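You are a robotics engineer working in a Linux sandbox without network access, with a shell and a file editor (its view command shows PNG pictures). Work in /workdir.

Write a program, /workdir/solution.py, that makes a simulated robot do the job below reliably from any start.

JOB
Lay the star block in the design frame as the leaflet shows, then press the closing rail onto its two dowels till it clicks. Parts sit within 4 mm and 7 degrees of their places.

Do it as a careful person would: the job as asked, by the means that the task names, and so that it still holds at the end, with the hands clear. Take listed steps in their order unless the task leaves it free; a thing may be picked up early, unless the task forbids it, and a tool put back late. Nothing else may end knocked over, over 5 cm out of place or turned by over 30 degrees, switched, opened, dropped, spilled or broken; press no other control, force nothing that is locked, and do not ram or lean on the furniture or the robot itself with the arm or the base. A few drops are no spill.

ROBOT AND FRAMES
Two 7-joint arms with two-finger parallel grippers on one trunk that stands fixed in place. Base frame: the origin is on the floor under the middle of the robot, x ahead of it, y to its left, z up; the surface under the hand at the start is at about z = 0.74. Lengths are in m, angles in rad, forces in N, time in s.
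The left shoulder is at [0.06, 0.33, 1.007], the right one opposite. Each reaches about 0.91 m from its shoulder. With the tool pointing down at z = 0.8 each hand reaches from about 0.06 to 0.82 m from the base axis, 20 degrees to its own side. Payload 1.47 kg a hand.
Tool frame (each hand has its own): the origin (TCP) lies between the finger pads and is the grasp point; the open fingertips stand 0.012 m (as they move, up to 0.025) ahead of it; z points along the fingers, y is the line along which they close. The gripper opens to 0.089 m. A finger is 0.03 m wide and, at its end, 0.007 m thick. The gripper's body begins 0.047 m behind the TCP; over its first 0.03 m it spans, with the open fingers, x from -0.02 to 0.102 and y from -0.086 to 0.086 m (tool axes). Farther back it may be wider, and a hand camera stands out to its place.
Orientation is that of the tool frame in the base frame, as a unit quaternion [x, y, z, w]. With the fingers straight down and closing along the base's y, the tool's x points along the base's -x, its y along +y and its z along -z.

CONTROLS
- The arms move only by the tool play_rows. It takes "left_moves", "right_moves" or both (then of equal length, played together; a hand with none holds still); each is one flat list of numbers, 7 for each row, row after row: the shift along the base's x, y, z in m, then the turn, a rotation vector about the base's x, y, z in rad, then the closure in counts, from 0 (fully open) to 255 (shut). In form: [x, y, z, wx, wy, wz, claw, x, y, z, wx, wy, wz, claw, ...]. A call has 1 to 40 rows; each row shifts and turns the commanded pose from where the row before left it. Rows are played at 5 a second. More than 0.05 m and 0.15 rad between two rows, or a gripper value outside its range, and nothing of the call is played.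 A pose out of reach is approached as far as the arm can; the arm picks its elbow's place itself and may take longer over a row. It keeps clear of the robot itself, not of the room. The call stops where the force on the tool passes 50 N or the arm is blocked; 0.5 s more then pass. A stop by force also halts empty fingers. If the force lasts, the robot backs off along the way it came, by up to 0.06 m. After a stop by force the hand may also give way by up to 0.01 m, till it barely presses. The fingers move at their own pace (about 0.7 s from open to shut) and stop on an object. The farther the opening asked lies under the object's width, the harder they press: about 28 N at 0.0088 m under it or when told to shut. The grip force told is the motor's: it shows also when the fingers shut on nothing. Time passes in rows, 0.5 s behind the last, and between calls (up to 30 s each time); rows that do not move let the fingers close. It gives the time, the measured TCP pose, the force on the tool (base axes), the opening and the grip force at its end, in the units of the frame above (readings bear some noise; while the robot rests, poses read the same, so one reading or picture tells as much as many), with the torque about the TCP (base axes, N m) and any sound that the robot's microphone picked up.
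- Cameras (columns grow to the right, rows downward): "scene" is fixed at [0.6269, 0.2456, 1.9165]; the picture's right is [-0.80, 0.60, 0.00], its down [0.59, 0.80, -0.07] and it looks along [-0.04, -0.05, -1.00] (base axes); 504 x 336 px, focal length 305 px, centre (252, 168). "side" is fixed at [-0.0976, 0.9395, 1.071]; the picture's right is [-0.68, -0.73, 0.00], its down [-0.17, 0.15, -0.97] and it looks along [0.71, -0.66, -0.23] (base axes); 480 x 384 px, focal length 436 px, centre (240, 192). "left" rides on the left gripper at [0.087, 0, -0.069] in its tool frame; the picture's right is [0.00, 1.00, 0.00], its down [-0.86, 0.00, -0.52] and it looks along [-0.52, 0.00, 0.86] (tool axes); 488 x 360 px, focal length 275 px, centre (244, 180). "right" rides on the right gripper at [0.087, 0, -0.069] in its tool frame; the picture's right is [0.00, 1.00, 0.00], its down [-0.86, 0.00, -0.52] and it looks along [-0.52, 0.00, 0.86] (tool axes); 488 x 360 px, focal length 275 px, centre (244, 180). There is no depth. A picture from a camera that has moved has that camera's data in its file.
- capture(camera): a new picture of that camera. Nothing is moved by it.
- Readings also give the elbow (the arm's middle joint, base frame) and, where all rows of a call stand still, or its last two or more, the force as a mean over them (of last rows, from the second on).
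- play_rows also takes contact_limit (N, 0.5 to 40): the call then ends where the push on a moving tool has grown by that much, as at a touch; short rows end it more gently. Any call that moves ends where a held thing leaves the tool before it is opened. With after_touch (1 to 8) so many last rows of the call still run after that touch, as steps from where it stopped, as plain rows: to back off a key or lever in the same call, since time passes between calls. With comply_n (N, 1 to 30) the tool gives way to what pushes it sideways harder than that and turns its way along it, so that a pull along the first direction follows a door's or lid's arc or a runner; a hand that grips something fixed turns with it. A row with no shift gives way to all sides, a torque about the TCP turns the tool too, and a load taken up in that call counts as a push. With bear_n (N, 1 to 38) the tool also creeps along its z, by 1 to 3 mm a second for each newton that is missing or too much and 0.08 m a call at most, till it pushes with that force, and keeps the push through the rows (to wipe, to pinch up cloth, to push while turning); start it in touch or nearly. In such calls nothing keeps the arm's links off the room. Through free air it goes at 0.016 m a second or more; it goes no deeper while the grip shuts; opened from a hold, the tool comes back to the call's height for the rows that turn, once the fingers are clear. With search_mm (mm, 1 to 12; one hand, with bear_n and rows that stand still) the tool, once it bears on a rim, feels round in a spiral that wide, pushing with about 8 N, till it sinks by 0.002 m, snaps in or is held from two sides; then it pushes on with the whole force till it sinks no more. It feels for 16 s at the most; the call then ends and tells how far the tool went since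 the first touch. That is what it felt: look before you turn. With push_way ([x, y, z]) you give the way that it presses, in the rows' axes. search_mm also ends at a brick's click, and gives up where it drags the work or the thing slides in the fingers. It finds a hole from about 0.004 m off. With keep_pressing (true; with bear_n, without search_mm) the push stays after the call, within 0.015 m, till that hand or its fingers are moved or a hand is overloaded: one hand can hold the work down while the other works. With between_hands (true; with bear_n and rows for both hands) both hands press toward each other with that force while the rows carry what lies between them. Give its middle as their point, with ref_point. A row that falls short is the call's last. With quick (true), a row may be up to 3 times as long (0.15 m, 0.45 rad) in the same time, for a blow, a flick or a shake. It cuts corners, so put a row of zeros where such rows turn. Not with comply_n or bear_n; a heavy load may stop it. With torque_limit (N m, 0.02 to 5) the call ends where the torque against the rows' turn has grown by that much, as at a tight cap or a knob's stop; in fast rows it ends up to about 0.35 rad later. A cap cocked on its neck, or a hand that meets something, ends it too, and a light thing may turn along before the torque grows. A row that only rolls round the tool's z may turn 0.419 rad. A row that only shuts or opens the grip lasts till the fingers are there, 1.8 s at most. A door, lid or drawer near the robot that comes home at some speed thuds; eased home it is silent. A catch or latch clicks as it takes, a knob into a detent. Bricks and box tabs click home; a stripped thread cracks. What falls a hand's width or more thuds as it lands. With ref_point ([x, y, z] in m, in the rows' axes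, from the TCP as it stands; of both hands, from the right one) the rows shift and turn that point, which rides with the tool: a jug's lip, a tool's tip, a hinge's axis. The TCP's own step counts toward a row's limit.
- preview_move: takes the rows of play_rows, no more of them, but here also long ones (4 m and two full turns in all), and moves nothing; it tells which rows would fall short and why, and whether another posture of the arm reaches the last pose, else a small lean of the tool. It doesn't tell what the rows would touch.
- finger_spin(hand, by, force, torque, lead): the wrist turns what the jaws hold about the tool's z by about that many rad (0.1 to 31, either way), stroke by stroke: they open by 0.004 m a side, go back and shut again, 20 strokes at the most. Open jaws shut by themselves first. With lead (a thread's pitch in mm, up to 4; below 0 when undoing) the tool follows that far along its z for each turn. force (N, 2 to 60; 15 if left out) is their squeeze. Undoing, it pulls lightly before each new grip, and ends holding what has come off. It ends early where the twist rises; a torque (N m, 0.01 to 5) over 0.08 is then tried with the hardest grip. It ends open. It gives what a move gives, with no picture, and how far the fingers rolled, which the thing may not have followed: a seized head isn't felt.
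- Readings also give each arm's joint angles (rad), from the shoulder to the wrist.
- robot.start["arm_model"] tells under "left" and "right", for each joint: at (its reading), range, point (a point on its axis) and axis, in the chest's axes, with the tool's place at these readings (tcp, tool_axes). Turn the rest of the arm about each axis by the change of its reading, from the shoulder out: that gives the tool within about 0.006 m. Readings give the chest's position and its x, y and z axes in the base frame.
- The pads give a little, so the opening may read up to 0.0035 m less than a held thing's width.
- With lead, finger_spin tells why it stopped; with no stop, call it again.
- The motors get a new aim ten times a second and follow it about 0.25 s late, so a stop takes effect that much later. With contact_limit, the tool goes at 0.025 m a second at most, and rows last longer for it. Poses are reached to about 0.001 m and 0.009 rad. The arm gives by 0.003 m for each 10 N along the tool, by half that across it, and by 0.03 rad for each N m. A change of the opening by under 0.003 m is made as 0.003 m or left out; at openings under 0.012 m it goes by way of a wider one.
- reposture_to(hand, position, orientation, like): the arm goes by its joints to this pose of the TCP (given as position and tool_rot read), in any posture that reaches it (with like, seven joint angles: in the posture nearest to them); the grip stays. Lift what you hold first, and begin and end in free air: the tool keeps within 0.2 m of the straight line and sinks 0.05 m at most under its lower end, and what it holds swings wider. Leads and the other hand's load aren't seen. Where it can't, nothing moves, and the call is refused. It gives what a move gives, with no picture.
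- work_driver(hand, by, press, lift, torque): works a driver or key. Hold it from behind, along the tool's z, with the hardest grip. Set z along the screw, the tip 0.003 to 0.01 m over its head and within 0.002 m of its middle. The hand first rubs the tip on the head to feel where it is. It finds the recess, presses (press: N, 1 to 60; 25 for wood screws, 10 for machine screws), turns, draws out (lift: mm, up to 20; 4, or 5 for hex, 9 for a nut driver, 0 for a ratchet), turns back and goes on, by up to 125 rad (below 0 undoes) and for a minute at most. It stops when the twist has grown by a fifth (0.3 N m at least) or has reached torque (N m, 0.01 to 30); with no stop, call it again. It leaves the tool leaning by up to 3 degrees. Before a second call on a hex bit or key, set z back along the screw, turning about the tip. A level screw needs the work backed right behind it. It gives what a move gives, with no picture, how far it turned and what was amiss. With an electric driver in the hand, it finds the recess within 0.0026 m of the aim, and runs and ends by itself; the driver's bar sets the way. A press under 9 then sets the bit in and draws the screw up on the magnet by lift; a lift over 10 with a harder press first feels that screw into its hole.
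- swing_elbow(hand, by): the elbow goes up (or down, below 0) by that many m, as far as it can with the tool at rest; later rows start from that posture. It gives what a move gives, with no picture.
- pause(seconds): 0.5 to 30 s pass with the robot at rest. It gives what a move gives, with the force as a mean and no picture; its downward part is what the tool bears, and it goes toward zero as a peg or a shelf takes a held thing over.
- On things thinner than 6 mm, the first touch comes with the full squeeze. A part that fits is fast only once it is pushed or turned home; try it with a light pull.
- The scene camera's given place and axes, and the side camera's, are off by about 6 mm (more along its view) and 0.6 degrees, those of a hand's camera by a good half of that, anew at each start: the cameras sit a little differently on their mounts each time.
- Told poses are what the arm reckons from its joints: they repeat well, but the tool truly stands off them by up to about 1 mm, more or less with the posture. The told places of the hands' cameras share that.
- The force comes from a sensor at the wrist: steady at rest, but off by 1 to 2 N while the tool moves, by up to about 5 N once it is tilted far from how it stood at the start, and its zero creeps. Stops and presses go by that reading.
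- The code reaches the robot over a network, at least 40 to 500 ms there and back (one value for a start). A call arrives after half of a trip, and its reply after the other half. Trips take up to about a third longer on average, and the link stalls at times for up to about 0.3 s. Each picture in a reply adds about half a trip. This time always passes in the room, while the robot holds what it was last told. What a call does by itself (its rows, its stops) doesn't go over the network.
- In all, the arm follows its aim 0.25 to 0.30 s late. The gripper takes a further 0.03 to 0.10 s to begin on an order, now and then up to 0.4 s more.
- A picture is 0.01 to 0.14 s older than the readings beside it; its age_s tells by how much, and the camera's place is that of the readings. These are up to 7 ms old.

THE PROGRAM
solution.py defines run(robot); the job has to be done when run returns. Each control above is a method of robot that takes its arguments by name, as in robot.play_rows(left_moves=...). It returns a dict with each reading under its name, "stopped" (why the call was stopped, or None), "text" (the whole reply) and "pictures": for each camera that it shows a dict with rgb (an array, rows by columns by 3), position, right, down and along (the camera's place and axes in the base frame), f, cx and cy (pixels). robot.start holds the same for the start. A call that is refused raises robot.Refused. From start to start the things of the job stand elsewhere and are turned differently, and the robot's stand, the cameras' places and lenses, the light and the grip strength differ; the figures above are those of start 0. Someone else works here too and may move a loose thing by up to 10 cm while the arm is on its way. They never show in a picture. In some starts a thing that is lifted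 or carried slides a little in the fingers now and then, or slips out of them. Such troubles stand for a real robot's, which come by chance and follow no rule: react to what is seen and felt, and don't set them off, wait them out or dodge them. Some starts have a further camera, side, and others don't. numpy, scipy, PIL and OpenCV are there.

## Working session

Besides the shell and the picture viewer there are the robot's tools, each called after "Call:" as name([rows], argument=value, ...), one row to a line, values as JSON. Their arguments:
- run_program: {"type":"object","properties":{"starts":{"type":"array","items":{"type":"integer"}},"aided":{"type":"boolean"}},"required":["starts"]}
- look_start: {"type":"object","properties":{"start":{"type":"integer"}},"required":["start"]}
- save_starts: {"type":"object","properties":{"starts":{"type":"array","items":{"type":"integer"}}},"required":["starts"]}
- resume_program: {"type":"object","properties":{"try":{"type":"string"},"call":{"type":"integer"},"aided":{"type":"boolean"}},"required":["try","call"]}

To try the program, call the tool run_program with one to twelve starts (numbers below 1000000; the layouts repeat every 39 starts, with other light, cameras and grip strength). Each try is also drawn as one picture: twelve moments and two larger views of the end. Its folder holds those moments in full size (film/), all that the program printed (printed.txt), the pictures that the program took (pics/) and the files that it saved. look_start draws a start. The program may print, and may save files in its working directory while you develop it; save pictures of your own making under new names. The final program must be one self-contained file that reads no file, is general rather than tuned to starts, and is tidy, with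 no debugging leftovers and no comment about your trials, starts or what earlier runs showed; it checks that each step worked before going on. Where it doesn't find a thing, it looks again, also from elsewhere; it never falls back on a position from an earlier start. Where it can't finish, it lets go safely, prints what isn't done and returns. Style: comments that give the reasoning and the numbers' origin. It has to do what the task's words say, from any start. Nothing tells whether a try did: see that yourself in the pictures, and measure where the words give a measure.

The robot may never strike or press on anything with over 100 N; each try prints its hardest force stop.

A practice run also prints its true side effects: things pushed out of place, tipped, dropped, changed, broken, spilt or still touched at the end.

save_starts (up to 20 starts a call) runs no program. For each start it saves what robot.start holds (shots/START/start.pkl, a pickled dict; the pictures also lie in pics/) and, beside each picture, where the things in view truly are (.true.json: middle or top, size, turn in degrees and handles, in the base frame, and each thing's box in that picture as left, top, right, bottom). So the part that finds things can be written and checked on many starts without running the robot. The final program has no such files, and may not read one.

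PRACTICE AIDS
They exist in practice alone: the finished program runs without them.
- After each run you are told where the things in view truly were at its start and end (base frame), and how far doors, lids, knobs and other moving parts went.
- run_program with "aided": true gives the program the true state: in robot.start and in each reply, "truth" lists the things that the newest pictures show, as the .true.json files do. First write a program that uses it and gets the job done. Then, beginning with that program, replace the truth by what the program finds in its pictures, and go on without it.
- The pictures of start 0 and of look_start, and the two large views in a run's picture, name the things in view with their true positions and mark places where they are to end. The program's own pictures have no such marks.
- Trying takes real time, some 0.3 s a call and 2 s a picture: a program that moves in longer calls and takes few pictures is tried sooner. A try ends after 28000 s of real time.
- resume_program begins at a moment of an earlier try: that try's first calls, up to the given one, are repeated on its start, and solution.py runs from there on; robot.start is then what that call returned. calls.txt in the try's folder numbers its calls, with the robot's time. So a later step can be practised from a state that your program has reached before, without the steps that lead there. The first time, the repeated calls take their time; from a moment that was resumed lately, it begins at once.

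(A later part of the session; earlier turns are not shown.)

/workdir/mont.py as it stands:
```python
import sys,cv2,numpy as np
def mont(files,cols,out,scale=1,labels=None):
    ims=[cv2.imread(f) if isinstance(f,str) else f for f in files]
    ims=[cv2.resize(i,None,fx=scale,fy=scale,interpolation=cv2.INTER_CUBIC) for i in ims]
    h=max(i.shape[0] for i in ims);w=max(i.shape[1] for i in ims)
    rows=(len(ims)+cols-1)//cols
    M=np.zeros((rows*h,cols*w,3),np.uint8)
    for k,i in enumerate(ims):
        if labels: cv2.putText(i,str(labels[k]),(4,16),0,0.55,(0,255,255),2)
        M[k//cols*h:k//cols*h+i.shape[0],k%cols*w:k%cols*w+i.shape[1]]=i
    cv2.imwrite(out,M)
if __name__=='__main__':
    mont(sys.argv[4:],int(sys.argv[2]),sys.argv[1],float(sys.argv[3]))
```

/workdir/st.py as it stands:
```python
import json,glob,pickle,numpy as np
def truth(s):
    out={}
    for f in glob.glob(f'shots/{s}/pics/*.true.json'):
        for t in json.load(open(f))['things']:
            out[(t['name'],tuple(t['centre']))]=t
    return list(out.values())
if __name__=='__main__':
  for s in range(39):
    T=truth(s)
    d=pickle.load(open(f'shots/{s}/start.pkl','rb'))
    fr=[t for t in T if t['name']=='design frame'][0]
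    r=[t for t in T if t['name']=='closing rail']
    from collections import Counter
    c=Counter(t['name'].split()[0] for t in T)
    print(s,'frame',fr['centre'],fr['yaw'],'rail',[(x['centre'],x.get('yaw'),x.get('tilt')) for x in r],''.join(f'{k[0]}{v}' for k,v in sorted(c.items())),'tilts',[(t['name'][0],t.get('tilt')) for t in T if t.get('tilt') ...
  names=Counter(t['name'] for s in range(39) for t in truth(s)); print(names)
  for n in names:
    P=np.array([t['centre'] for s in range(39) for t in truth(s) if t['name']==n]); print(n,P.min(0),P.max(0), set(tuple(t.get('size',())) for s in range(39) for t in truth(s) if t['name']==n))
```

View /workdir/v/a.png

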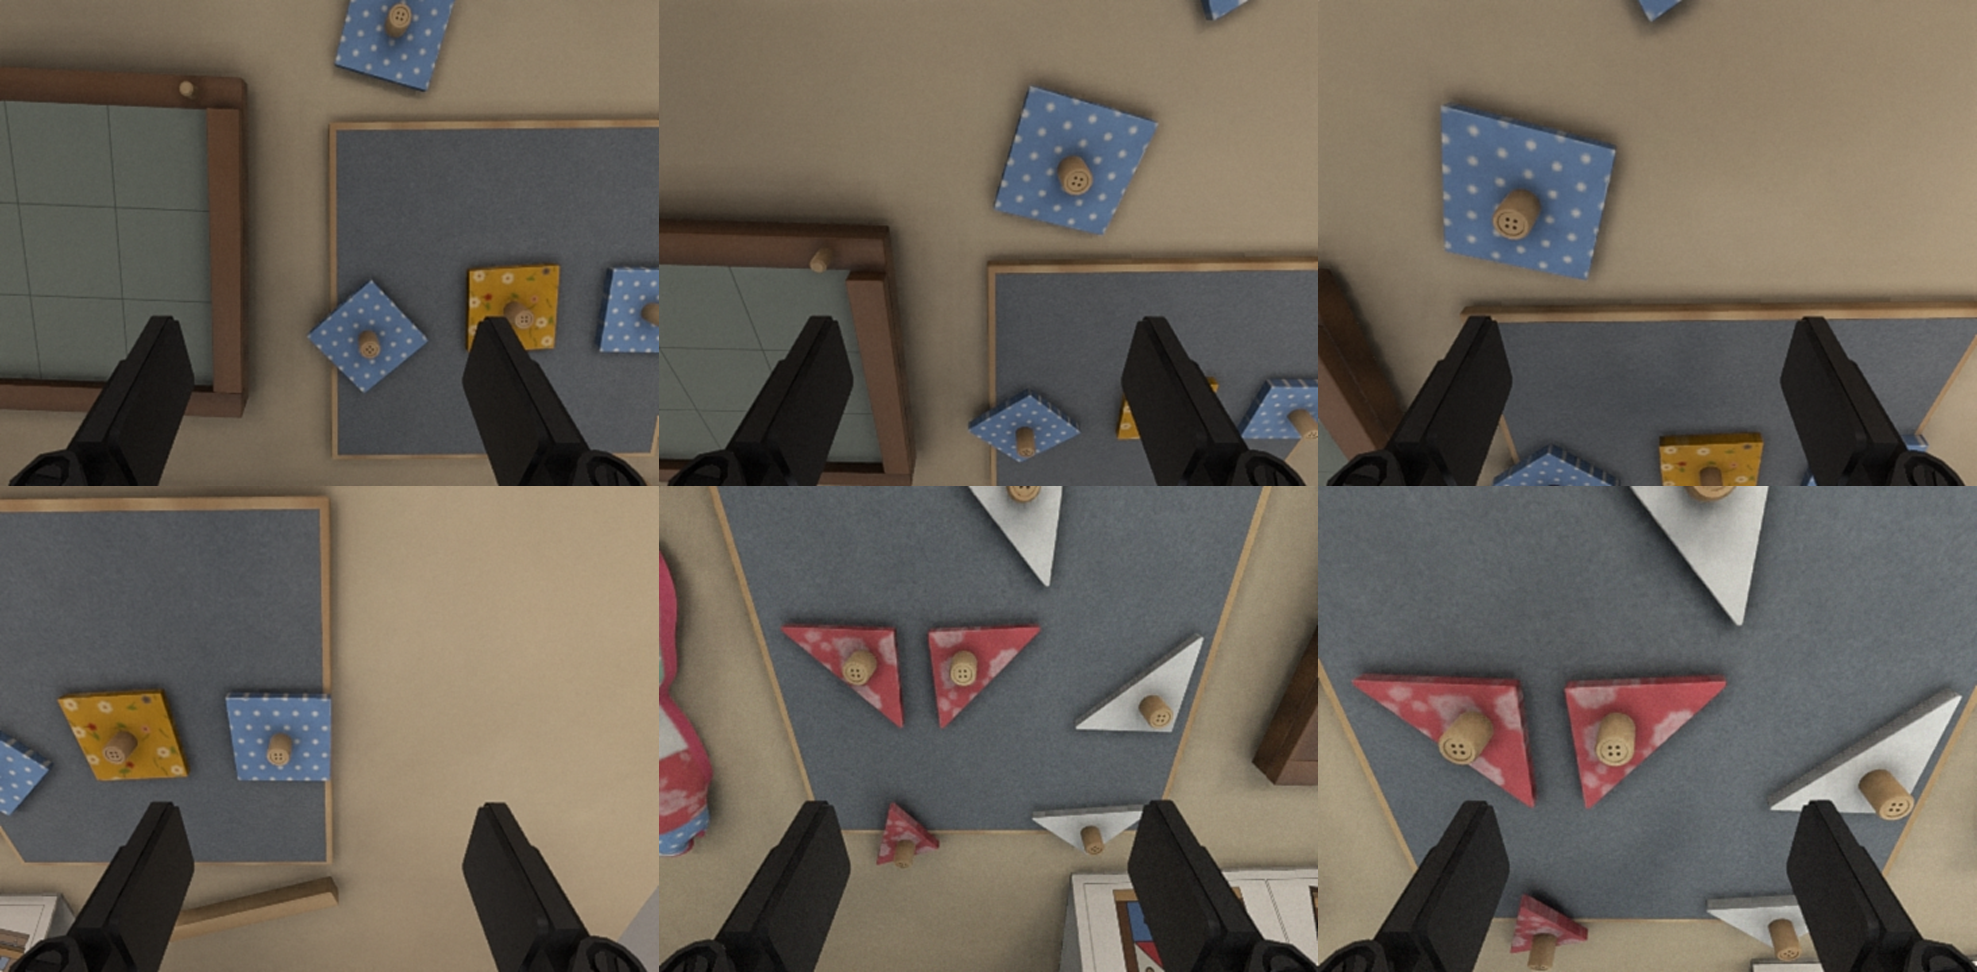

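View /workdir/v/b.png

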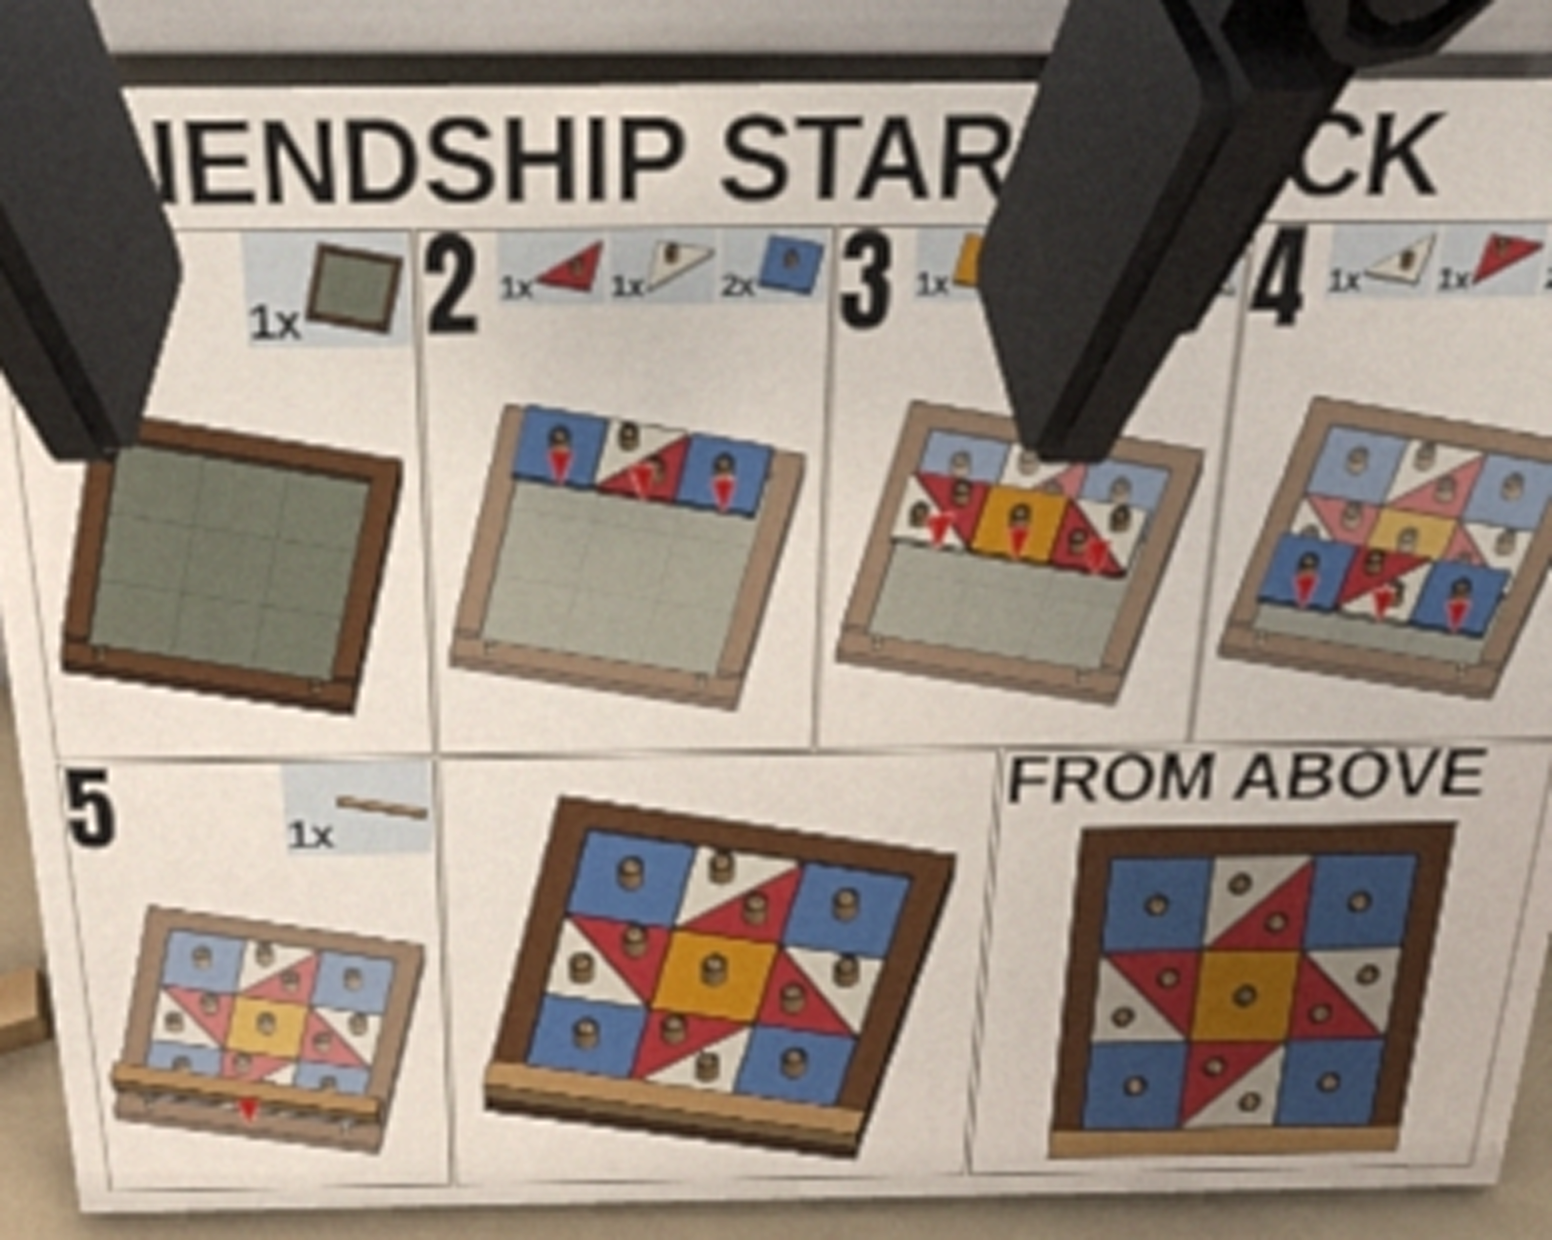

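```bash
cd /workdir; cat > lf.py <<'E'
from st import *
import cv2
from mont import mont
def proj(c,P):
    d=P-c['position']; z=d@c['along']
    return np.stack([c['cx']+c['f']*(d@c['right'])/z,c['cy']+c['f']*(d@c['down'])/z],-1)
ims=[]
for s in range(39):
    d=pickle.load(open(f'shots/{s}/start.pkl','rb'))
    f=np.array([t for t in truth(s) if t['name']=='design frame'][0]['centre'])
    c=d['pictures']['scene']
    v,u=np.mgrid[0:180,0:300]
    t=(180-v)/180*0.22-0.04
    P=np.stack([f[0]+0.22+t*0.59,f[1]+0.14-u/300*0.40,0.74+t*0.81],-1)
    m=proj(c,P).astype(np.float32)
    ims.append(cv2.remap(c['rgb'][...,::-1].copy(),m[...,0],m[...,1],cv2.INTER_CUBIC))
mont(ims,6,'v/a.png',1.1,list(range(39)))
E
python3 lf.py
```

```text
(no output)
```

View /workdir/v/a.png

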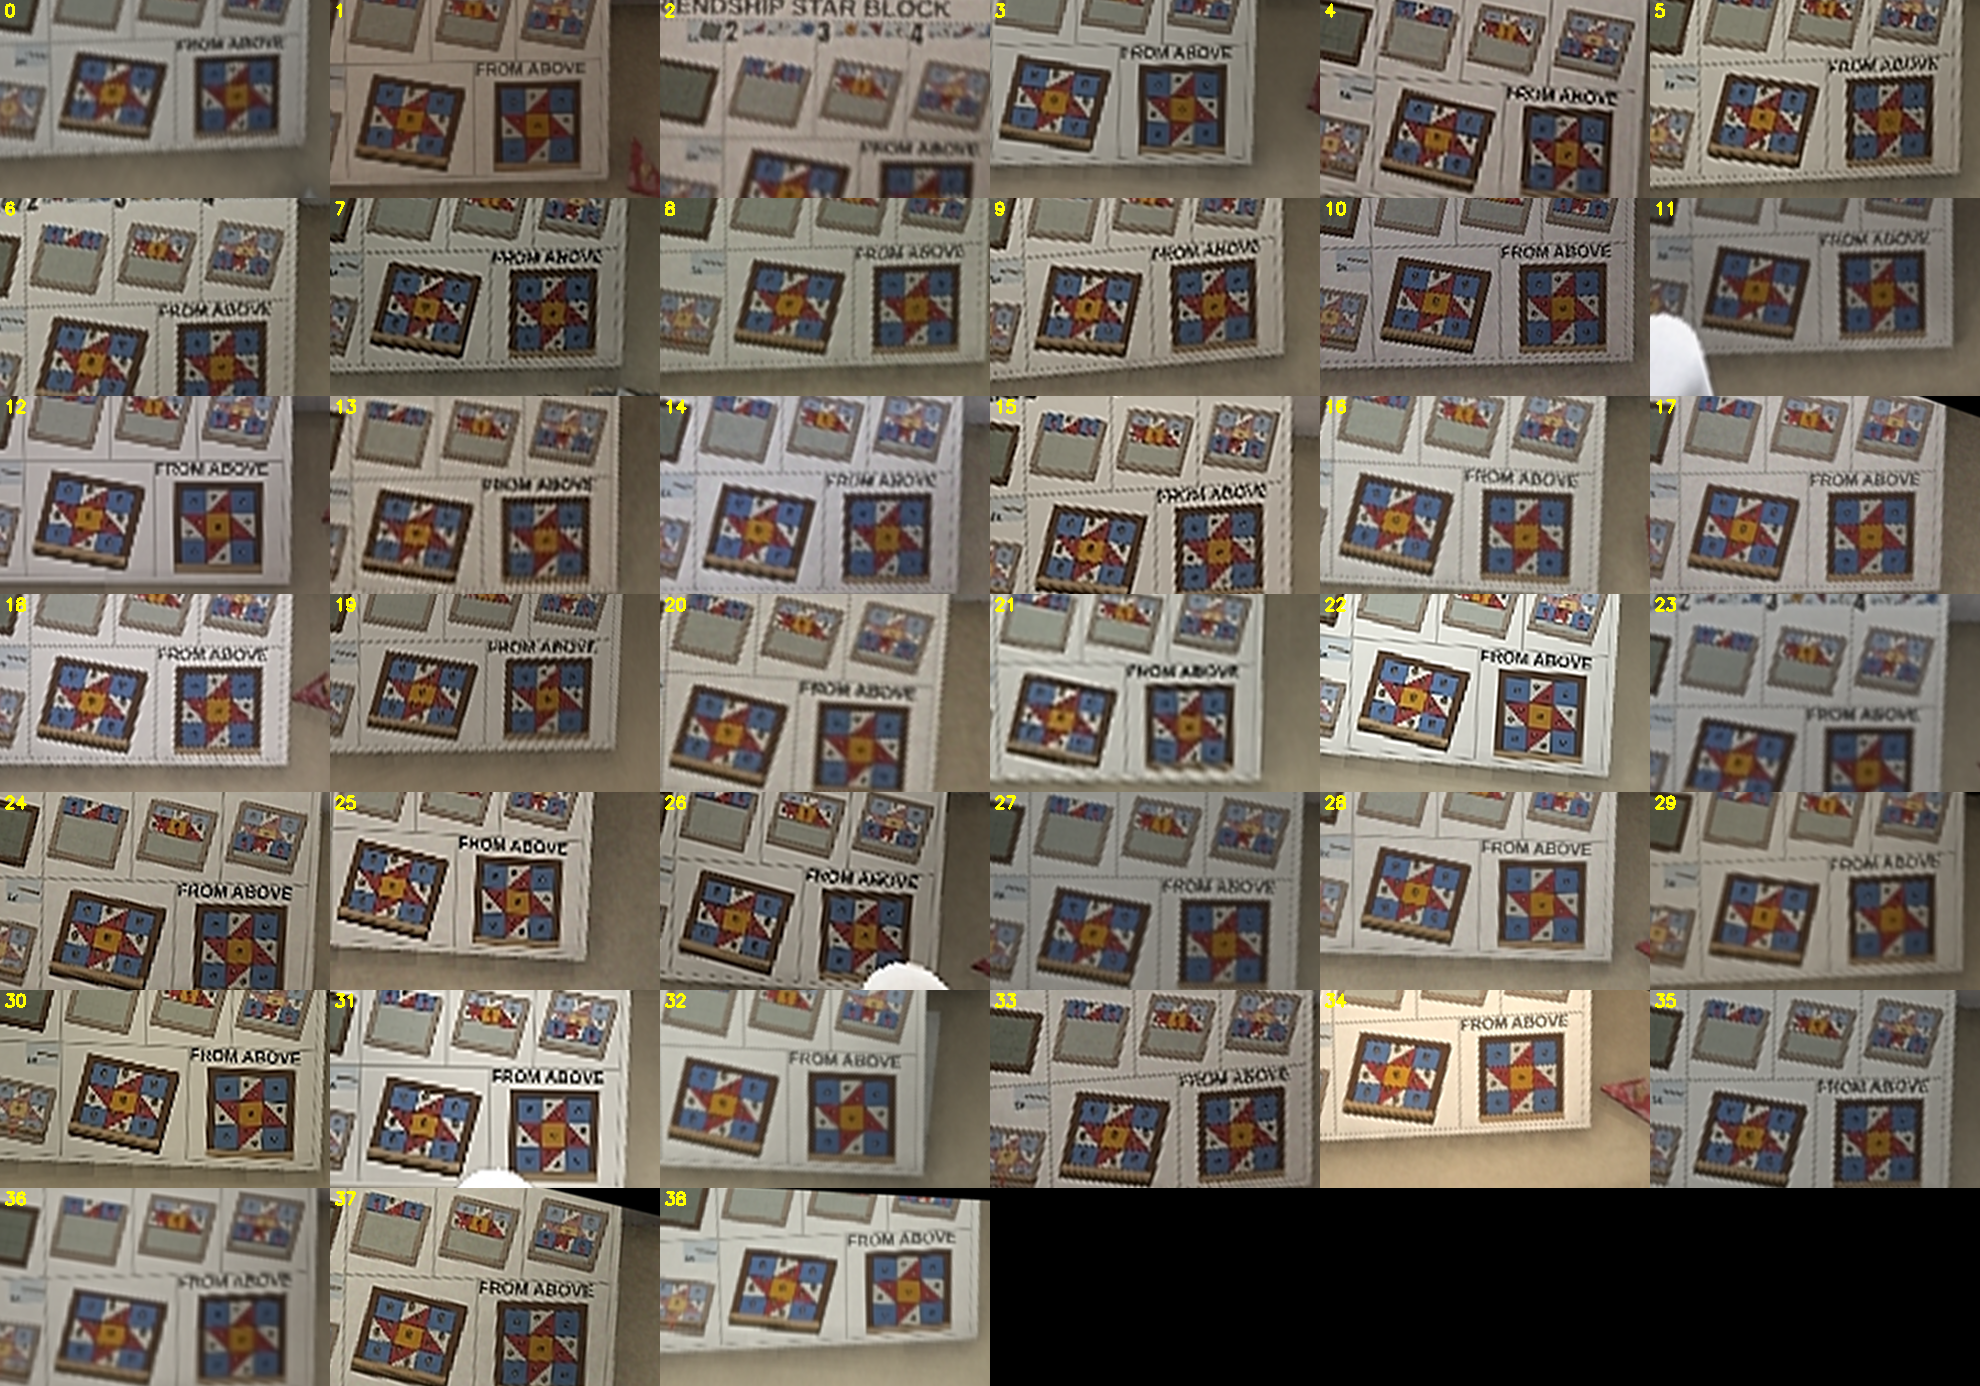

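```bash
cd /workdir; cat > rs.py <<'E'
from st import *
L=np.array([0.06,0.33]);R=np.array([0.06,-0.33])
for s in range(39):
    T=truth(s)
    f=np.array([t for t in T if t['name']=='design frame'][0]['centre'][:2])
    far=[]
    for t in T:
        if 'patch' in t['name'] or 'rail' in t['name']:
            p=np.array(t['centre'][:2]);dl,dr=np.linalg.norm(p-L),np.linalg.norm(p-R)
            if min(dl,dr)>0.70: far.append(f"{t['name'][0]}({p[0]:.2f},{p[1]:.2f}){min(dl,dr):.3f}")
    cells=[f+np.array([a,b])*0.075 for a in(1,0,-1) for b in (1,0,-1)]
    print(s,'L max %.2f'%max(np.linalg.norm(c-L) for c in cells),'R',' '.join('%.2f'%np.linalg.norm(cells[i]-R) for i in (1,3,5,7)),' '.join(far))
import matplotlib; matplotlib.use('Agg'); import matplotlib.pyplot as plt
E
python3 rs.py 2>&1 | tail -45; python3 - <<'E'
import pickle,numpy as np
for s in (0,1,2,7,20):
    d=pickle.load(open(f'/workdir/shots/{s}/start.pkl','rb'))
    print(d['chest position'],d['chest axes'],d['arm_model']['left']['point'][0],d['arm_model']['right']['point'][0],d['left_joint angles'],d['right_joint angles'],d['pictures']['left']['f'],d['pictures']['left']['rgb'].shape,d['pictures']['right']['f'])
import collections
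print(collections.Counter((pickle.load(open(f'/workdir/shots/{s}/start.pkl','rb'))['pictures']['left']['f'],) for s in range(39)))
print([round(pickle.load(open(f'/workdir/shots/{s}/start.pkl','rb'))['chest position'][2],3) for s in range(39)])
print([(round(pickle.load(open(f'/workdir/shots/{s}/start.pkl','rb'))['left_joint angles'][6],1),round(pickle.load(open(f'/workdir/shots/{s}/start.pkl','rb'))['right_joint angles'][6],1)) for s in range(39)])
E
```

```text
0 L max 0.64 R 0.82 0.82 0.71 0.71 r(0.77,-0.17)0.727 w(0.75,-0.02)0.754 c(0.84,0.54)0.808
1 L max 0.63 R 0.77 0.77 0.66 0.66 r(0.78,-0.10)0.759
2 L max 0.73 R 0.71 0.69 0.61 0.59 r(0.79,-0.29)0.727
3 L max 0.74 R 0.77 0.75 0.67 0.65 b(0.80,0.41)0.743 r(0.91,-0.24)0.855
4 L max 0.64 R 0.76 0.76 0.66 0.65 r(0.81,-0.16)0.764
5 L max 0.73 R 0.75 0.73 0.65 0.62 c(0.79,0.33)0.731
6 L max 0.70 R 0.70 0.68 0.59 0.57 b(0.79,0.35)0.728
7 L max 0.72 R 0.69 0.67 0.59 0.57 
8 L max 0.66 R 0.74 0.74 0.64 0.63 
9 L max 0.71 R 0.68 0.66 0.58 0.56 
10 L max 0.64 R 0.68 0.67 0.58 0.57 
11 L max 0.68 R 0.65 0.64 0.55 0.53 c(0.81,0.37)0.746
12 L max 0.75 R 0.77 0.75 0.67 0.65 r(0.91,-0.22)0.853
13 L max 0.66 R 0.74 0.73 0.63 0.63 
14 L max 0.74 R 0.77 0.75 0.67 0.65 r(0.83,-0.21)0.781
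15 L max 0.67 R 0.80 0.80 0.70 0.69 b(0.75,0.49)0.705
16 L max 0.67 R 0.85 0.85 0.74 0.74 b(0.81,0.56)0.787 r(0.85,-0.07)0.836 w(0.72,0.02)0.728 c(0.74,0.51)0.701
17 L max 0.64 R 0.77 0.77 0.67 0.67 b(0.76,0.55)0.732
18 L max 0.65 R 0.82 0.82 0.71 0.71 b(0.83,0.47)0.780 r(0.87,-0.06)0.854 w(0.70,0.01)0.712
19 L max 0.66 R 0.68 0.67 0.58 0.57 c(0.78,0.47)0.729
20 L max 0.76 R 0.83 0.81 0.72 0.70 r(0.82,-0.25)0.761 w(0.76,-0.08)0.743 c(0.75,0.49)0.704
21 L max 0.67 R 0.71 0.70 0.61 0.60 
22 L max 0.73 R 0.71 0.69 0.61 0.59 r(0.83,-0.35)0.770 c(0.80,0.31)0.743
23 L max 0.73 R 0.71 0.69 0.61 0.58 r(0.81,-0.30)0.754 c(0.77,0.36)0.709
24 L max 0.69 R 0.75 0.74 0.65 0.64 r(0.78,-0.19)0.735
25 L max 0.71 R 0.83 0.82 0.72 0.71 r(0.80,-0.21)0.746 w(0.75,-0.04)0.747 c(0.80,0.43)0.749
26 L max 0.68 R 0.74 0.73 0.64 0.63 r(0.79,-0.17)0.744
27 L max 0.62 R 0.83 0.83 0.72 0.73 c(0.80,0.50)0.761
28 L max 0.60 R 0.79 0.80 0.69 0.69 r(0.80,-0.06)0.783 w(0.71,0.03)0.715
29 L max 0.67 R 0.75 0.74 0.65 0.64 r(0.77,-0.21)0.716
30 L max 0.62 R 0.80 0.81 0.70 0.70 b(0.66,0.71)0.709 c(0.82,0.57)0.799
31 L max 0.69 R 0.77 0.76 0.67 0.65 r(0.87,-0.18)0.825 c(0.75,0.46)0.705
32 L max 0.68 R 0.85 0.85 0.74 0.74 r(0.74,-0.16)0.700 w(0.75,-0.01)0.758 c(0.74,0.52)0.709
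33 L max 0.74 R 0.73 0.71 0.63 0.60 r(0.90,-0.30)0.837 c(0.80,0.33)0.744
34 L max 0.65 R 0.83 0.83 0.72 0.72 r(0.85,-0.03)0.849 w(0.72,0.02)0.731 c(0.73,0.66)0.746
35 L max 0.65 R 0.78 0.78 0.68 0.67 r(0.78,-0.12)0.747 c(0.77,0.49)0.723
36 L max 0.69 R 0.76 0.75 0.66 0.65 
37 L max 0.71 R 0.73 0.71 0.63 0.61 
38 L max 0.73 R 0.81 0.80 0.71 0.69 r(0.81,-0.30)0.756 w(0.76,-0.11)0.734 c(0.83,0.43)0.772
Traceback (most recent call last):
  File "/workdir/rs.py", line 13, in <module>
    import matplotlib; matplotlib.use('Agg'); import matplotlib.pyplot as plt
    ^^^^^^^^^^^^^^^^^
ModuleNotFoundError: No module named 'matplotlib'
[0.0001, -0.0001, 1.0071] [[1.0, 0.0, 0.0], [0.0, 1.0, 0.0], [0.0, 0.0, 1.0]] [0.06, 0.33, 0.0] [0.06, -0.33, 0.0] [0.677, -0.293, -0.26, 2.187, -0.079, 1.239, -2.69] [0.833, -0.333, -0.188, 2.014, -0.066, 1.454, -2.484] 275.2 (360, 488, 3) 275.2
[0.0001, 0.0001, 1.0069] [[1.0, 0.0004, 0.0], [-0.0004, 1.0, 0.0], [0.0, 0.0, 1.0]] [0.06, 0.33, 0.0] [0.06, -0.33, 0.0] [0.661, -0.387, -0.286, 2.213, -0.11, 1.304, -2.719] [1.44, -0.501, -0.843, 2.065, -0.368, 1.433, -2.426] 275.2 (360, 488, 3) 275.2
[0.0002, 0.0001, 1.0069] [[1.0, 0.0004, 0.0], [-0.0004, 1.0, 0.0], [0.0, 0.0, 1.0]] [0.06, 0.33, 0.0] [0.06, -0.33, 0.0] [0.782, -0.119, -0.045, 1.878, -0.005, 1.382, -2.403] [-1.072, -0.326, 0.764, 2.082, 0.232, 1.307, 2.745] 275.2 (360, 488, 3) 275.2
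[-0.0001, -0.0001, 1.0069] [[1.0, 0.0004, 0.0], [-0.0004, 1.0, 0.0], [0.0, 0.0, 1.0]] [0.06, 0.33, 0.0] [0.06, -0.33, 0.0] [0.497, 0.141, 0.202, 1.618, -0.028, 1.386, -2.438] [-1.265, -0.288, 0.789, 2.0, 0.208, 1.353, 2.597] 275.2 (360, 488, 3) 275.2
[0.0, -0.0002, 1.0069] [[1.0, 0.0004, 0.0], [-0.0004, 1.0, 0.0], [0.0, 0.0, 1.0]] [0.06, 0.33, 0.0] [0.06, -0.33, 0.0] [0.775, -0.314, -0.138, 2.084, -0.044, 1.372, -2.487] [1.36, -0.447, -1.093, 2.159, -0.421, 1.229, -2.683] 275.2 (360, 488, 3) 275.2
Counter({(275.2,): 39})
[1.007, 1.007, 1.007, 1.007, 1.007, 1.007, 1.007, 1.007, 1.007, 1.007, 1.007, 1.007, 1.007, 1.007, 1.007, 1.007, 1.007, 1.007, 1.007, 1.007, 1.007, 1.007, 1.007, 1.007, 1.007, 1.007, 1.007, 1.007, 1.007, 1.007, 1.007, 1.007, 1.007, 1.007, 1.007, 1.007, 1.007, 1.007, 1.007]
[(-2.7, -2.5), (-2.7, -2.4), (-2.4, 2.7), (-2.6, -2.4), (-2.4, -2.5), (-2.6, -2.4), (-2.5, 2.6), (-2.4, 2.6), (-2.7, -2.8), (-2.4, 2.6), (-2.5, -2.4), (-2.4, -2.5), (-2.5, 2.8), (-2.7, -2.4), (-2.6, 2.6), (-2.7, -2.7), (-2.7, -2.6), (-2.6, -2.4), (-2.7, -2.4), (-2.6, -2.8), (-2.5, -2.7), (-2.6, -2.7), (-2.4, -2.6), (-2.6, 2.8), (-2.5, -2.4), (-2.6, -2.4), (-2.6, -2.4), (-2.7, -2.4), (-2.4, -2.5), (-2.6, -2.4), (-2.7, -2.5), (-2.6, -2.6), (-2.6, -2.4), (-2.6, -2.6), (-2.7, -2.4), (-2.7, -2.4), (-2.6, -2.4), (-2.5, -2.4), (-2.5, -2.4)]
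```

```bash
cd /workdir; cat > kin.py <<'E'
import pickle,numpy as np
from scipy.spatial.transform import Rotation as Rot
d=pickle.load(open('shots/0/start.pkl','rb'))
def fk(m,q):
    R=np.eye(3);t=np.zeros(3);pts=[]
    for a,p,ax,qq in zip(m['at'],m['point'],m['axis'],q):
        pts.append(R@p+t)
        Q=Rot.from_rotvec(np.array(ax)/np.linalg.norm(ax)*(qq-a)).as_matrix()
        t=t+R@(p-Q@p);R=R@Q
    return R@m['tcp']+t,R@np.array(m['tool_axes']).T,np.array(pts)
if __name__=='__main__':
  for h in('left','right'):
    m=d['arm_model'][h]
    p,R,pts=fk(m,np.zeros(7));print(h,p.round(4),'\n',R.round(3),'\n',pts.round(4))
    for q4 in(-0.05,0,0.1,0.2,0.3,0.4,0.5,0.6,0.8,1,2,2.5,3):
        q=np.zeros(7);q[3]=q4;pts=fk(m,q)[2];print(q4,np.linalg.norm(pts[4]-pts[0]).round(4),end='; ')
    print()
E
python3 kin.py; cat runs/003_start0/calls.txt | head -8 | cut -c1-300
```

```text
left [-0.0409  0.3301  0.8822] 
 [[-1. -0. -0.]
 [ 0. -1.  0.]
 [-0.  0.  1.]] 
 [[ 0.06    0.33    0.    ]
 [ 0.06    0.33    0.    ]
 [ 0.0601  0.33    0.293 ]
 [ 0.1125  0.33    0.293 ]
 [ 0.0351  0.33    0.6355]
 [ 0.0351  0.33    0.6355]
 [-0.0409  0.3301  0.7324]]
-0.05 0.6326; 0 0.636; 0.1 0.6416; 0.2 0.6456; 0.3 0.648; 0.4 0.6488; 0.5 0.648; 0.6 0.6456; 0.8 0.636; 1 0.62; 2 0.4536; 2.5 0.3261; 3 0.181; 
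right [-0.0411 -0.3301  0.8823] 
 [[-1.  0. -0.]
 [-0. -1.  0.]
 [-0.  0.  1.]] 
 [[ 0.06   -0.33    0.    ]
 [ 0.06   -0.33    0.    ]
 [ 0.0599 -0.33    0.293 ]
 [ 0.1125 -0.3299  0.293 ]
 [ 0.035  -0.33    0.6355]
 [ 0.035  -0.33    0.6355]
 [-0.041  -0.3301  0.7325]]
-0.05 0.6326; 0 0.636; 0.1 0.6416; 0.2 0.6456; 0.3 0.648; 0.4 0.6488; 0.5 0.648; 0.6 0.6456; 0.8 0.636; 1 0.62; 2 0.4536; 2.5 0.3261; 3 0.181; 
1 2.1 s play_rows
2 2.2 s capture
3 3.8 s play_rows
4 4.0 s capture
5 5.2 s play_rows
6 5.3 s capture
7 7.2 s play_rows
8 7.3 s capture
```

```bash
cd /workdir; cat > base.py <<'E'
import numpy as np, time, cv2, pickle
from scipy.spatial.transform import Rotation as Rot
def wrap(a): return (a+np.pi)%(2*np.pi)-np.pi
def rv(v): return Rot.from_rotvec(v).as_matrix()
def vr(R): return Rot.from_matrix(R).as_rotvec()
def down(psi):
    c,s=np.cos(psi),np.sin(psi); return np.array([[c,s,0],[s,-c,0],[0,0,-1.]])
def split(R):
    ax=np.cross([0,0,-1.],R[:,2]); n=np.linalg.norm(ax)
    lean=ax*(np.arctan2(n,-R[2,2])/n) if n>1e-9 else np.zeros(3)
    R0=rv(-lean)@R
    return lean,np.arctan2(R0[1,0],R0[0,0])
CAM=np.array([0.087,0,-0.069])
class Arm:
    def __init__(s,robot,h):
        s.robot=robot;s.h=h;s.sh=np.array([0.06,0.33 if h=='left' else -0.33,1.007]);s.claw=0;s.read(robot.start);s.shots=[]
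    def read(s,r):
        s.r=r;s.p=np.array(r[s.h+'_position']);s.R=Rot.from_quat(r[s.h+'_tool_rot']).as_matrix();s.q=r[s.h+'_joint angles'];s.f=np.array(r[s.h+'_ft_force']);s.w=r[s.h+'_width']
        return r
    def az(s,p): return np.arctan2(p[1]-s.sh[1],p[0]-s.sh[0])
    def rows(s,rows,**k):
        return s.read(s.robot.play_rows(**{s.h+'_moves':[float(x) for r in rows for x in r]},**k))
    def go(s,p,R,claw=None,step=0.04,**k):
        if claw is not None: s.claw=claw
        p=np.array(p,float);l0,a0=split(s.R);l1,a1=split(R)
        r0=wrap(a0-s.az(s.p));r1=wrap(a1-s.az(p))
        turn=r1+s.az(p)-r0-s.az(s.p)
        n=int(max(1,np.ceil(np.linalg.norm(p-s.p)/step),np.ceil(np.hypot(turn,np.linalg.norm(l1-l0))/0.135)))
        rows=[];Rp=s.R
        for i in range(1,n+1):
            t=i/n;Ri=rv(l0+t*(l1-l0))@down(a0+t*turn)
            rows.append([*((p-s.p)/n),*vr(Ri@Rp.T),s.claw]);Rp=Ri
        for i in range(0,n,40): r=s.rows(rows[i:i+40],**k)
        print(s.h,'go',p.round(4),'err mm',((s.p-p)*1000).round(1),'deg',np.degrees(vr(s.R@R.T)).round(2),r['stopped'],'q',s.q,'f',s.f,'w',s.w,[l for l in r['text'].split('\n') if 'reach' in l or 'sound' in l])
        return r
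    def look(s,tag=''):
        r=s.read(s.robot.capture(camera=s.h));c=dict(r['pictures'][s.h]);c.update(p=s.p,R=s.R,w=s.w,tag=tag,hand=s.h,truth=r.get('truth'));s.shots.append(c);return c
    def view(s,target,dist,psi,lean=0,tag=''):
        R=down(psi)@rv([0,np.radians(lean),0])
        al=R@np.array([-0.25,0,0.97])
        s.go(np.array(target)-al*dist-R@CAM,R); return s.look(tag)
def get(T,n): return [t for t in T if t['name'].startswith(n)]
E
cat > e.py <<'E'
def run(robot):
    L=Arm(robot,'left');R=Arm(robot,'right');T=robot.start['truth'];d=np.radians
    f=np.array(get(T,'design')[0]['centre'])
    R.go([0.35,-0.4,1.05],down(d(100)))
    for psi in (150,90,30,-30,-90,-150):
        L.view(f,0.30,d(psi),0,'frame')
    L.view(f,0.30,d(-150),-25,'frame')
    L.view(f,0.22,d(-150),20,'frame')
    for y in (0.085,-0.085):
      for psi in (-160,-90,0,90):
        L.view(f+[-0.105,y,0],0.135,d(psi),0,'dowel')
    for y in (0.095,-0.095):
        L.view(f+[0.095,y,0],0.135,d(90),0,'corner')
    L.go([0.5,0.3,0.9],down(d(0)))
    for i in range(3): L.rows([[0,0,0,0,0,0,0]]*2); print(L.p,L.r['left_tool_rot'])
    for i in range(3): L.go([0.5,0.3,0.9],down(d(0)))
    for i in range(3): L.go([0.51,0.31,0.89],down(d(5)))
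    for i in range(4): L.go([0.51+0.0004*i,0.31,0.89],down(d(5+0.2*i)))
    q=np.array(get(T,'blue')[0]['centre'])
    for psi in (0,60,120): L.view(q,0.14,d(psi),0,'blue')
    q=np.array(get(T,'red')[0]['centre'])
    L.go([0.45,0.2,0.9],L.R)
    for psi in (0,-60,-120): L.view(q,0.14,d(psi),0,'red')
    for cl in (0,100,170,200,255):
        L.go([0.35,0.25,0.87],down(0),claw=cl);L.rows([[0,0,0,0,0,0,cl]]);L.look('fingers');print(cl,L.w)
    pickle.dump(L.shots,open('shots.pkl','wb'))
E
cat base.py e.py > solution.py
```

```text
(no output)
```

Call:
run_program(starts=[0], aided=true)

```text
start 0: the program crashed; ended at 13 s after 4 calls; force stops 0; side effects: none; picture: runs/004_start0/film.png
truly, at the start (base frame, m): design frame middle [0.597, 0.209, 0.755], turned -92.0 degrees; yellow square patch middle [0.639, 0.514, 0.759], turned -86.0 degrees; blue square patch middle [0.453, 0.424, 0.751], turned -15.0 degrees; red triangle patch middle [0.428, 0.02, 0.752], turned 134.0 degrees; white triangle patch middle [0.558, -0.087, 0.759], turned -94.0 degrees; blue square patch middle [0.639, 0.612, 0.759], turned 90.0 degrees; red triangle patch middle [0.641, -0.091, 0.759], turned 2.0 degrees; white triangle patch middle [0.484, -0.231, 0.751], turned 126.0 degrees; blue square patch middle [0.347, 0.484, 0.751], turned 122.0 degrees; red triangle patch middle [0.639, -0.171, 0.759], turned -93.0 degrees; white triangle patch middle [0.645, -0.006, 0.759], turned 177.0 degrees; blue square patch middle [0.661, 0.411, 0.759], turned 43.0 degrees; red triangle patch middle [0.769, -0.17, 0.76], turned -153.0 degrees; white triangle patch middle [0.746, -0.018, 0.759], turned 139.0 degrees; closing rail middle [0.84, 0.54, 0.748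], turned 111.0 degrees; star block triangle parts board middle [0.642, -0.09, 0.744], turned -91.0 degrees
truly, at the end (base frame, m): design frame middle [0.597, 0.209, 0.755], turned -92.0 degrees; yellow square patch middle [0.639, 0.514, 0.759], turned -86.0 degrees; blue square patch middle [0.453, 0.424, 0.751], turned -15.0 degrees; red triangle patch middle [0.428, 0.02, 0.752], turned 134.0 degrees; white triangle patch middle [0.558, -0.087, 0.759], turned -94.0 degrees; blue square patch middle [0.639, 0.612, 0.759], turned 90.0 degrees; red triangle patch middle [0.641, -0.091, 0.759], turned 2.0 degrees; white triangle patch middle [0.484, -0.231, 0.751], turned 126.0 degrees; blue square patch middle [0.347, 0.484, 0.751], turned 122.0 degrees; red triangle patch middle [0.639, -0.171, 0.759], turned -93.0 degrees; white triangle patch middle [0.645, -0.006, 0.759], turned 177.0 degrees; blue square patch middle [0.661, 0.411, 0.759], turned 43.0 degrees; red triangle patch middle [0.769, -0.17, 0.76], turned -153.0 degrees; white triangle patch middle [0.746, -0.018, 0.759], turned 139.0 degrees; closing rail middle [0.84, 0.54, 0.748], turned 111.0 degrees; leaflet middle [0.915, 0.19, 0.873], turned -89.0 degrees
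right go [ 0.35 -0.4   1.05] err mm [ 0.7 -0.6  0.4] deg [ 0.16  0.01 -0.18] None q [0.279, -0.679, -0.374, 2.346, -0.23, 1.443, -1.731] f [-0.3  0.  -0.3] w 0.0888 []
left go [0.6074 0.203  0.977 ] err mm [-1.4  1.2  1.1] deg [ 0.    0.   -0.13] None q [0.531, 0.314, -0.358, 1.627, 0.117, 1.22, 2.766] f [-0.2  0.3  0.7] w 0.0888 []
Traceback (most recent call last):
  File "solution.py", line 48, in run
    L.view(f,0.30,d(psi),0,'frame')
    ~~~~~~^^^^^^^^^^^^^^^^^^^^^^^^^
  File "solution.py", line 41, in view
    s.go(np.array(target)-al*dist-R@CAM,R); return s.look(tag)
                                                   ~~~~~~^^^^^
  File "solution.py", line 37, in look
    r=s.read(s.robot.capture(camera=s.h));c=dict(r['pictures'][s.h]);c.update(p=s.p,R=s.R,w=s.w,tag=tag,hand=s.h,truth=r.get('truth'));s.shots.append(c);return c
  File "solution.py", line 18, in read
    s.r=r;s.p=np.array(r[s.h+'_position']);s.R=Rot.from_quat(r[s.h+'_tool_rot']).as_matrix();s.q=r[s.h+'_joint angles'];s.f=np.array(r[s.h+'_ft_force']);s.w=r[s.h+'_width']
                       ~^^^^^^^^^^^^^^^^^
KeyError: 'left_position'
```

```bash
cd /workdir; sed -i "s/r=s.read(s.robot.capture(camera=s.h));/r=s.robot.capture(camera=s.h);/" base.py; cat base.py e.py > solution.py
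```

```text
(no output)
```

Call:
run_program(starts=[0], aided=true)

```text
start 0: the program ran to its end; ended at 113 s after 80 calls; force stops 0; side effects: none; picture: runs/005_start0/film.png
truly, at the start (base frame, m): design frame middle [0.597, 0.209, 0.755], turned -92.0 degrees; yellow square patch middle [0.639, 0.514, 0.759], turned -86.0 degrees; blue square patch middle [0.453, 0.424, 0.751], turned -15.0 degrees; red triangle patch middle [0.428, 0.02, 0.752], turned 134.0 degrees; white triangle patch middle [0.558, -0.087, 0.759], turned -94.0 degrees; blue square patch middle [0.639, 0.612, 0.759], turned 90.0 degrees; red triangle patch middle [0.641, -0.091, 0.759], turned 2.0 degrees; white triangle patch middle [0.484, -0.231, 0.751], turned 126.0 degrees; blue square patch middle [0.347, 0.484, 0.751], turned 122.0 degrees; red triangle patch middle [0.639, -0.171, 0.759], turned -93.0 degrees; white triangle patch middle [0.645, -0.006, 0.759], turned 177.0 degrees; blue square patch middle [0.661, 0.411, 0.759], turned 43.0 degrees; red triangle patch middle [0.769, -0.17, 0.76], turned -153.0 degrees; white triangle patch middle [0.746, -0.018, 0.759], turned 139.0 degrees; closing rail middle [0.84, 0.54, 0.748], turned 111.0 degrees; star block triangle parts board middle [0.642, -0.09, 0.744], turned -91.0 degrees
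truly, at the end (base frame, m): design frame middle [0.597, 0.209, 0.755], turned -92.0 degrees; yellow square patch middle [0.639, 0.514, 0.759], turned -86.0 degrees; blue square patch middle [0.453, 0.424, 0.751], turned -15.0 degrees; red triangle patch middle [0.428, 0.02, 0.752], turned 134.0 degrees; white triangle patch middle [0.558, -0.087, 0.759], turned -94.0 degrees; blue square patch middle [0.639, 0.612, 0.759], turned 90.0 degrees; red triangle patch middle [0.641, -0.091, 0.759], turned 2.0 degrees; white triangle patch middle [0.484, -0.231, 0.751], turned 126.0 degrees; blue square patch middle [0.347, 0.484, 0.751], turned 122.0 degrees; red triangle patch middle [0.639, -0.171, 0.759], turned -93.0 degrees; white triangle patch middle [0.645, -0.006, 0.759], turned 177.0 degrees; blue square patch middle [0.661, 0.411, 0.759], turned 43.0 degrees; red triangle patch middle [0.769, -0.17, 0.76], turned -153.0 degrees; white triangle patch middle [0.746, -0.018, 0.759], turned 139.0 degrees; closing rail middle [0.84, 0.54, 0.748], turned 111.0 degrees; star block square parts board middle [0.639, 0.514, 0.744], turned -89.0 degrees
t go [0.5104 0.31   0.89  ] err mm [0.1 0.6 0.9] deg [0.11 0.12 0.3 ] None q [-0.148, 0.037, 0.194, 2.232, -0.012, 0.876, 0.148] f [0.  0.  0.1] w 0.0888 []
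left go [0.5108 0.31   0.89  ] err mm [ 0.3 -0.1 -0.1] deg [0.11 0.12 0.1 ] None q [-0.148, 0.04, 0.194, 2.229, -0.012, 0.874, 0.15] f [ 0.1 -0.1  0.2] w 0.0888 []
left go [0.5112 0.31   0.89  ] err mm [-0.2 -0.1 -0.1] deg [ 0.11  0.12 -0.1 ] None q [-0.148, 0.04, 0.194, 2.229, -0.012, 0.874, 0.15] f [ 0.1 -0.2  0.2] w 0.0888 []
left go [0.401  0.424  0.8178] err mm [0.1 0.1 0.1] deg [-0.34 -0.23 -0.11] None q [-0.288, -0.108, 0.017, 2.651, 0.016, 0.597, -0.286] f [0.  0.1 0.3] w 0.0888 []
left go [0.427  0.379  0.8178] err mm [ 0.1 -0.4 -0.3] deg [0.18 0.37 0.1 ] None q [-0.278, -0.054, 0.148, 2.59, 0.007, 0.611, 0.915] f [ 0.2 -0.1  0.1] w 0.0888 []
left go [0.479  0.379  0.8178] err mm [-0.1  0.7  0.1] deg [-0.17 -0.3   0.25] None q [-0.251, 0.093, 0.131, 2.416, -0.012, 0.63, 1.988] f [0.1 0.  0.2] w 0.0888 []
left go [0.45 0.2  0.9 ] err mm [ 0.2  0.3 -0.9] deg [ 0.21  0.14 -0.35] None q [-0.028, -0.112, 0.346, 2.367, 0.045, 0.88, 2.381] f [-0.1 -0.2  0.1] w 0.0888 []
left go [0.376  0.02   0.8188] err mm [ 0.  -0.7  0.6] deg [0.   0.11 0.23] None q [0.161, 0.185, 0.614, 2.327, -0.171, 0.672, 0.906] f [-0.4 -0.4  0.4] w 0.0888 []
left go [0.402  0.065  0.8188] err mm [ 1.  -0.3 -0.6] deg [-0.1   0.06  0.1 ] None q [-0.035, 0.164, 0.689, 2.363, -0.168, 0.658, -0.264] f [-0.1 -0.1  0. ] w 0.0888 []
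left go [0.454  0.065  0.8188] err mm [-0.2 -0.7  1.1] deg [ 0.1   0.06 -0.25] None q [-0.154, 0.326, 0.763, 2.196, -0.339, 0.735, -1.262] f [-0.1 -0.1  0. ] w 0.0888 []
left go [0.35 0.25 0.87] err mm [-0.4 -0.2 -0.2] deg [ 0.11 -0.46  0.23] None q [-0.344, -0.546, 0.641, 2.758, 0.414, 0.873, -0.045] f [ 0.  -0.2  0. ] w 0.0888 []
0 0.0888
left go [0.35 0.25 0.87] err mm [-0.1 -0.1  1.2] deg [0.   0.34 0.  ] None q [-0.351, -0.536, 0.639, 2.744, 0.403, 0.89, -0.047] f [-0.2 -0.4  0. ] w 0.054 []
100 0.054
left go [0.35 0.25 0.87] err mm [-0.1 -0.1  0.2] deg [0.   0.34 0.  ] None q [-0.351, -0.532, 0.639, 2.745, 0.403, 0.885, -0.047] f [ 0.1 -0.2 -0.2] w 0.03 []
170 0.03
left go [0.35 0.25 0.87] err mm [ 0.1 -0.1 -1. ] deg [-0.34 -0.11  0.  ] None q [-0.347, -0.534, 0.635, 2.754, 0.412, 0.874, -0.054] f [ 0.3 -0.1 -0.1] w 0.0187 []
200 0.0187
left go [0.35 0.25 0.87] err mm [0.5 0.3 0.1] deg [ 0.11 -0.46  0.  ] None q [-0.346, -0.543, 0.639, 2.754, 0.408, 0.874, -0.047] f [-0.1  0.2 -0.2] w 0.0 []
255 0.0
```

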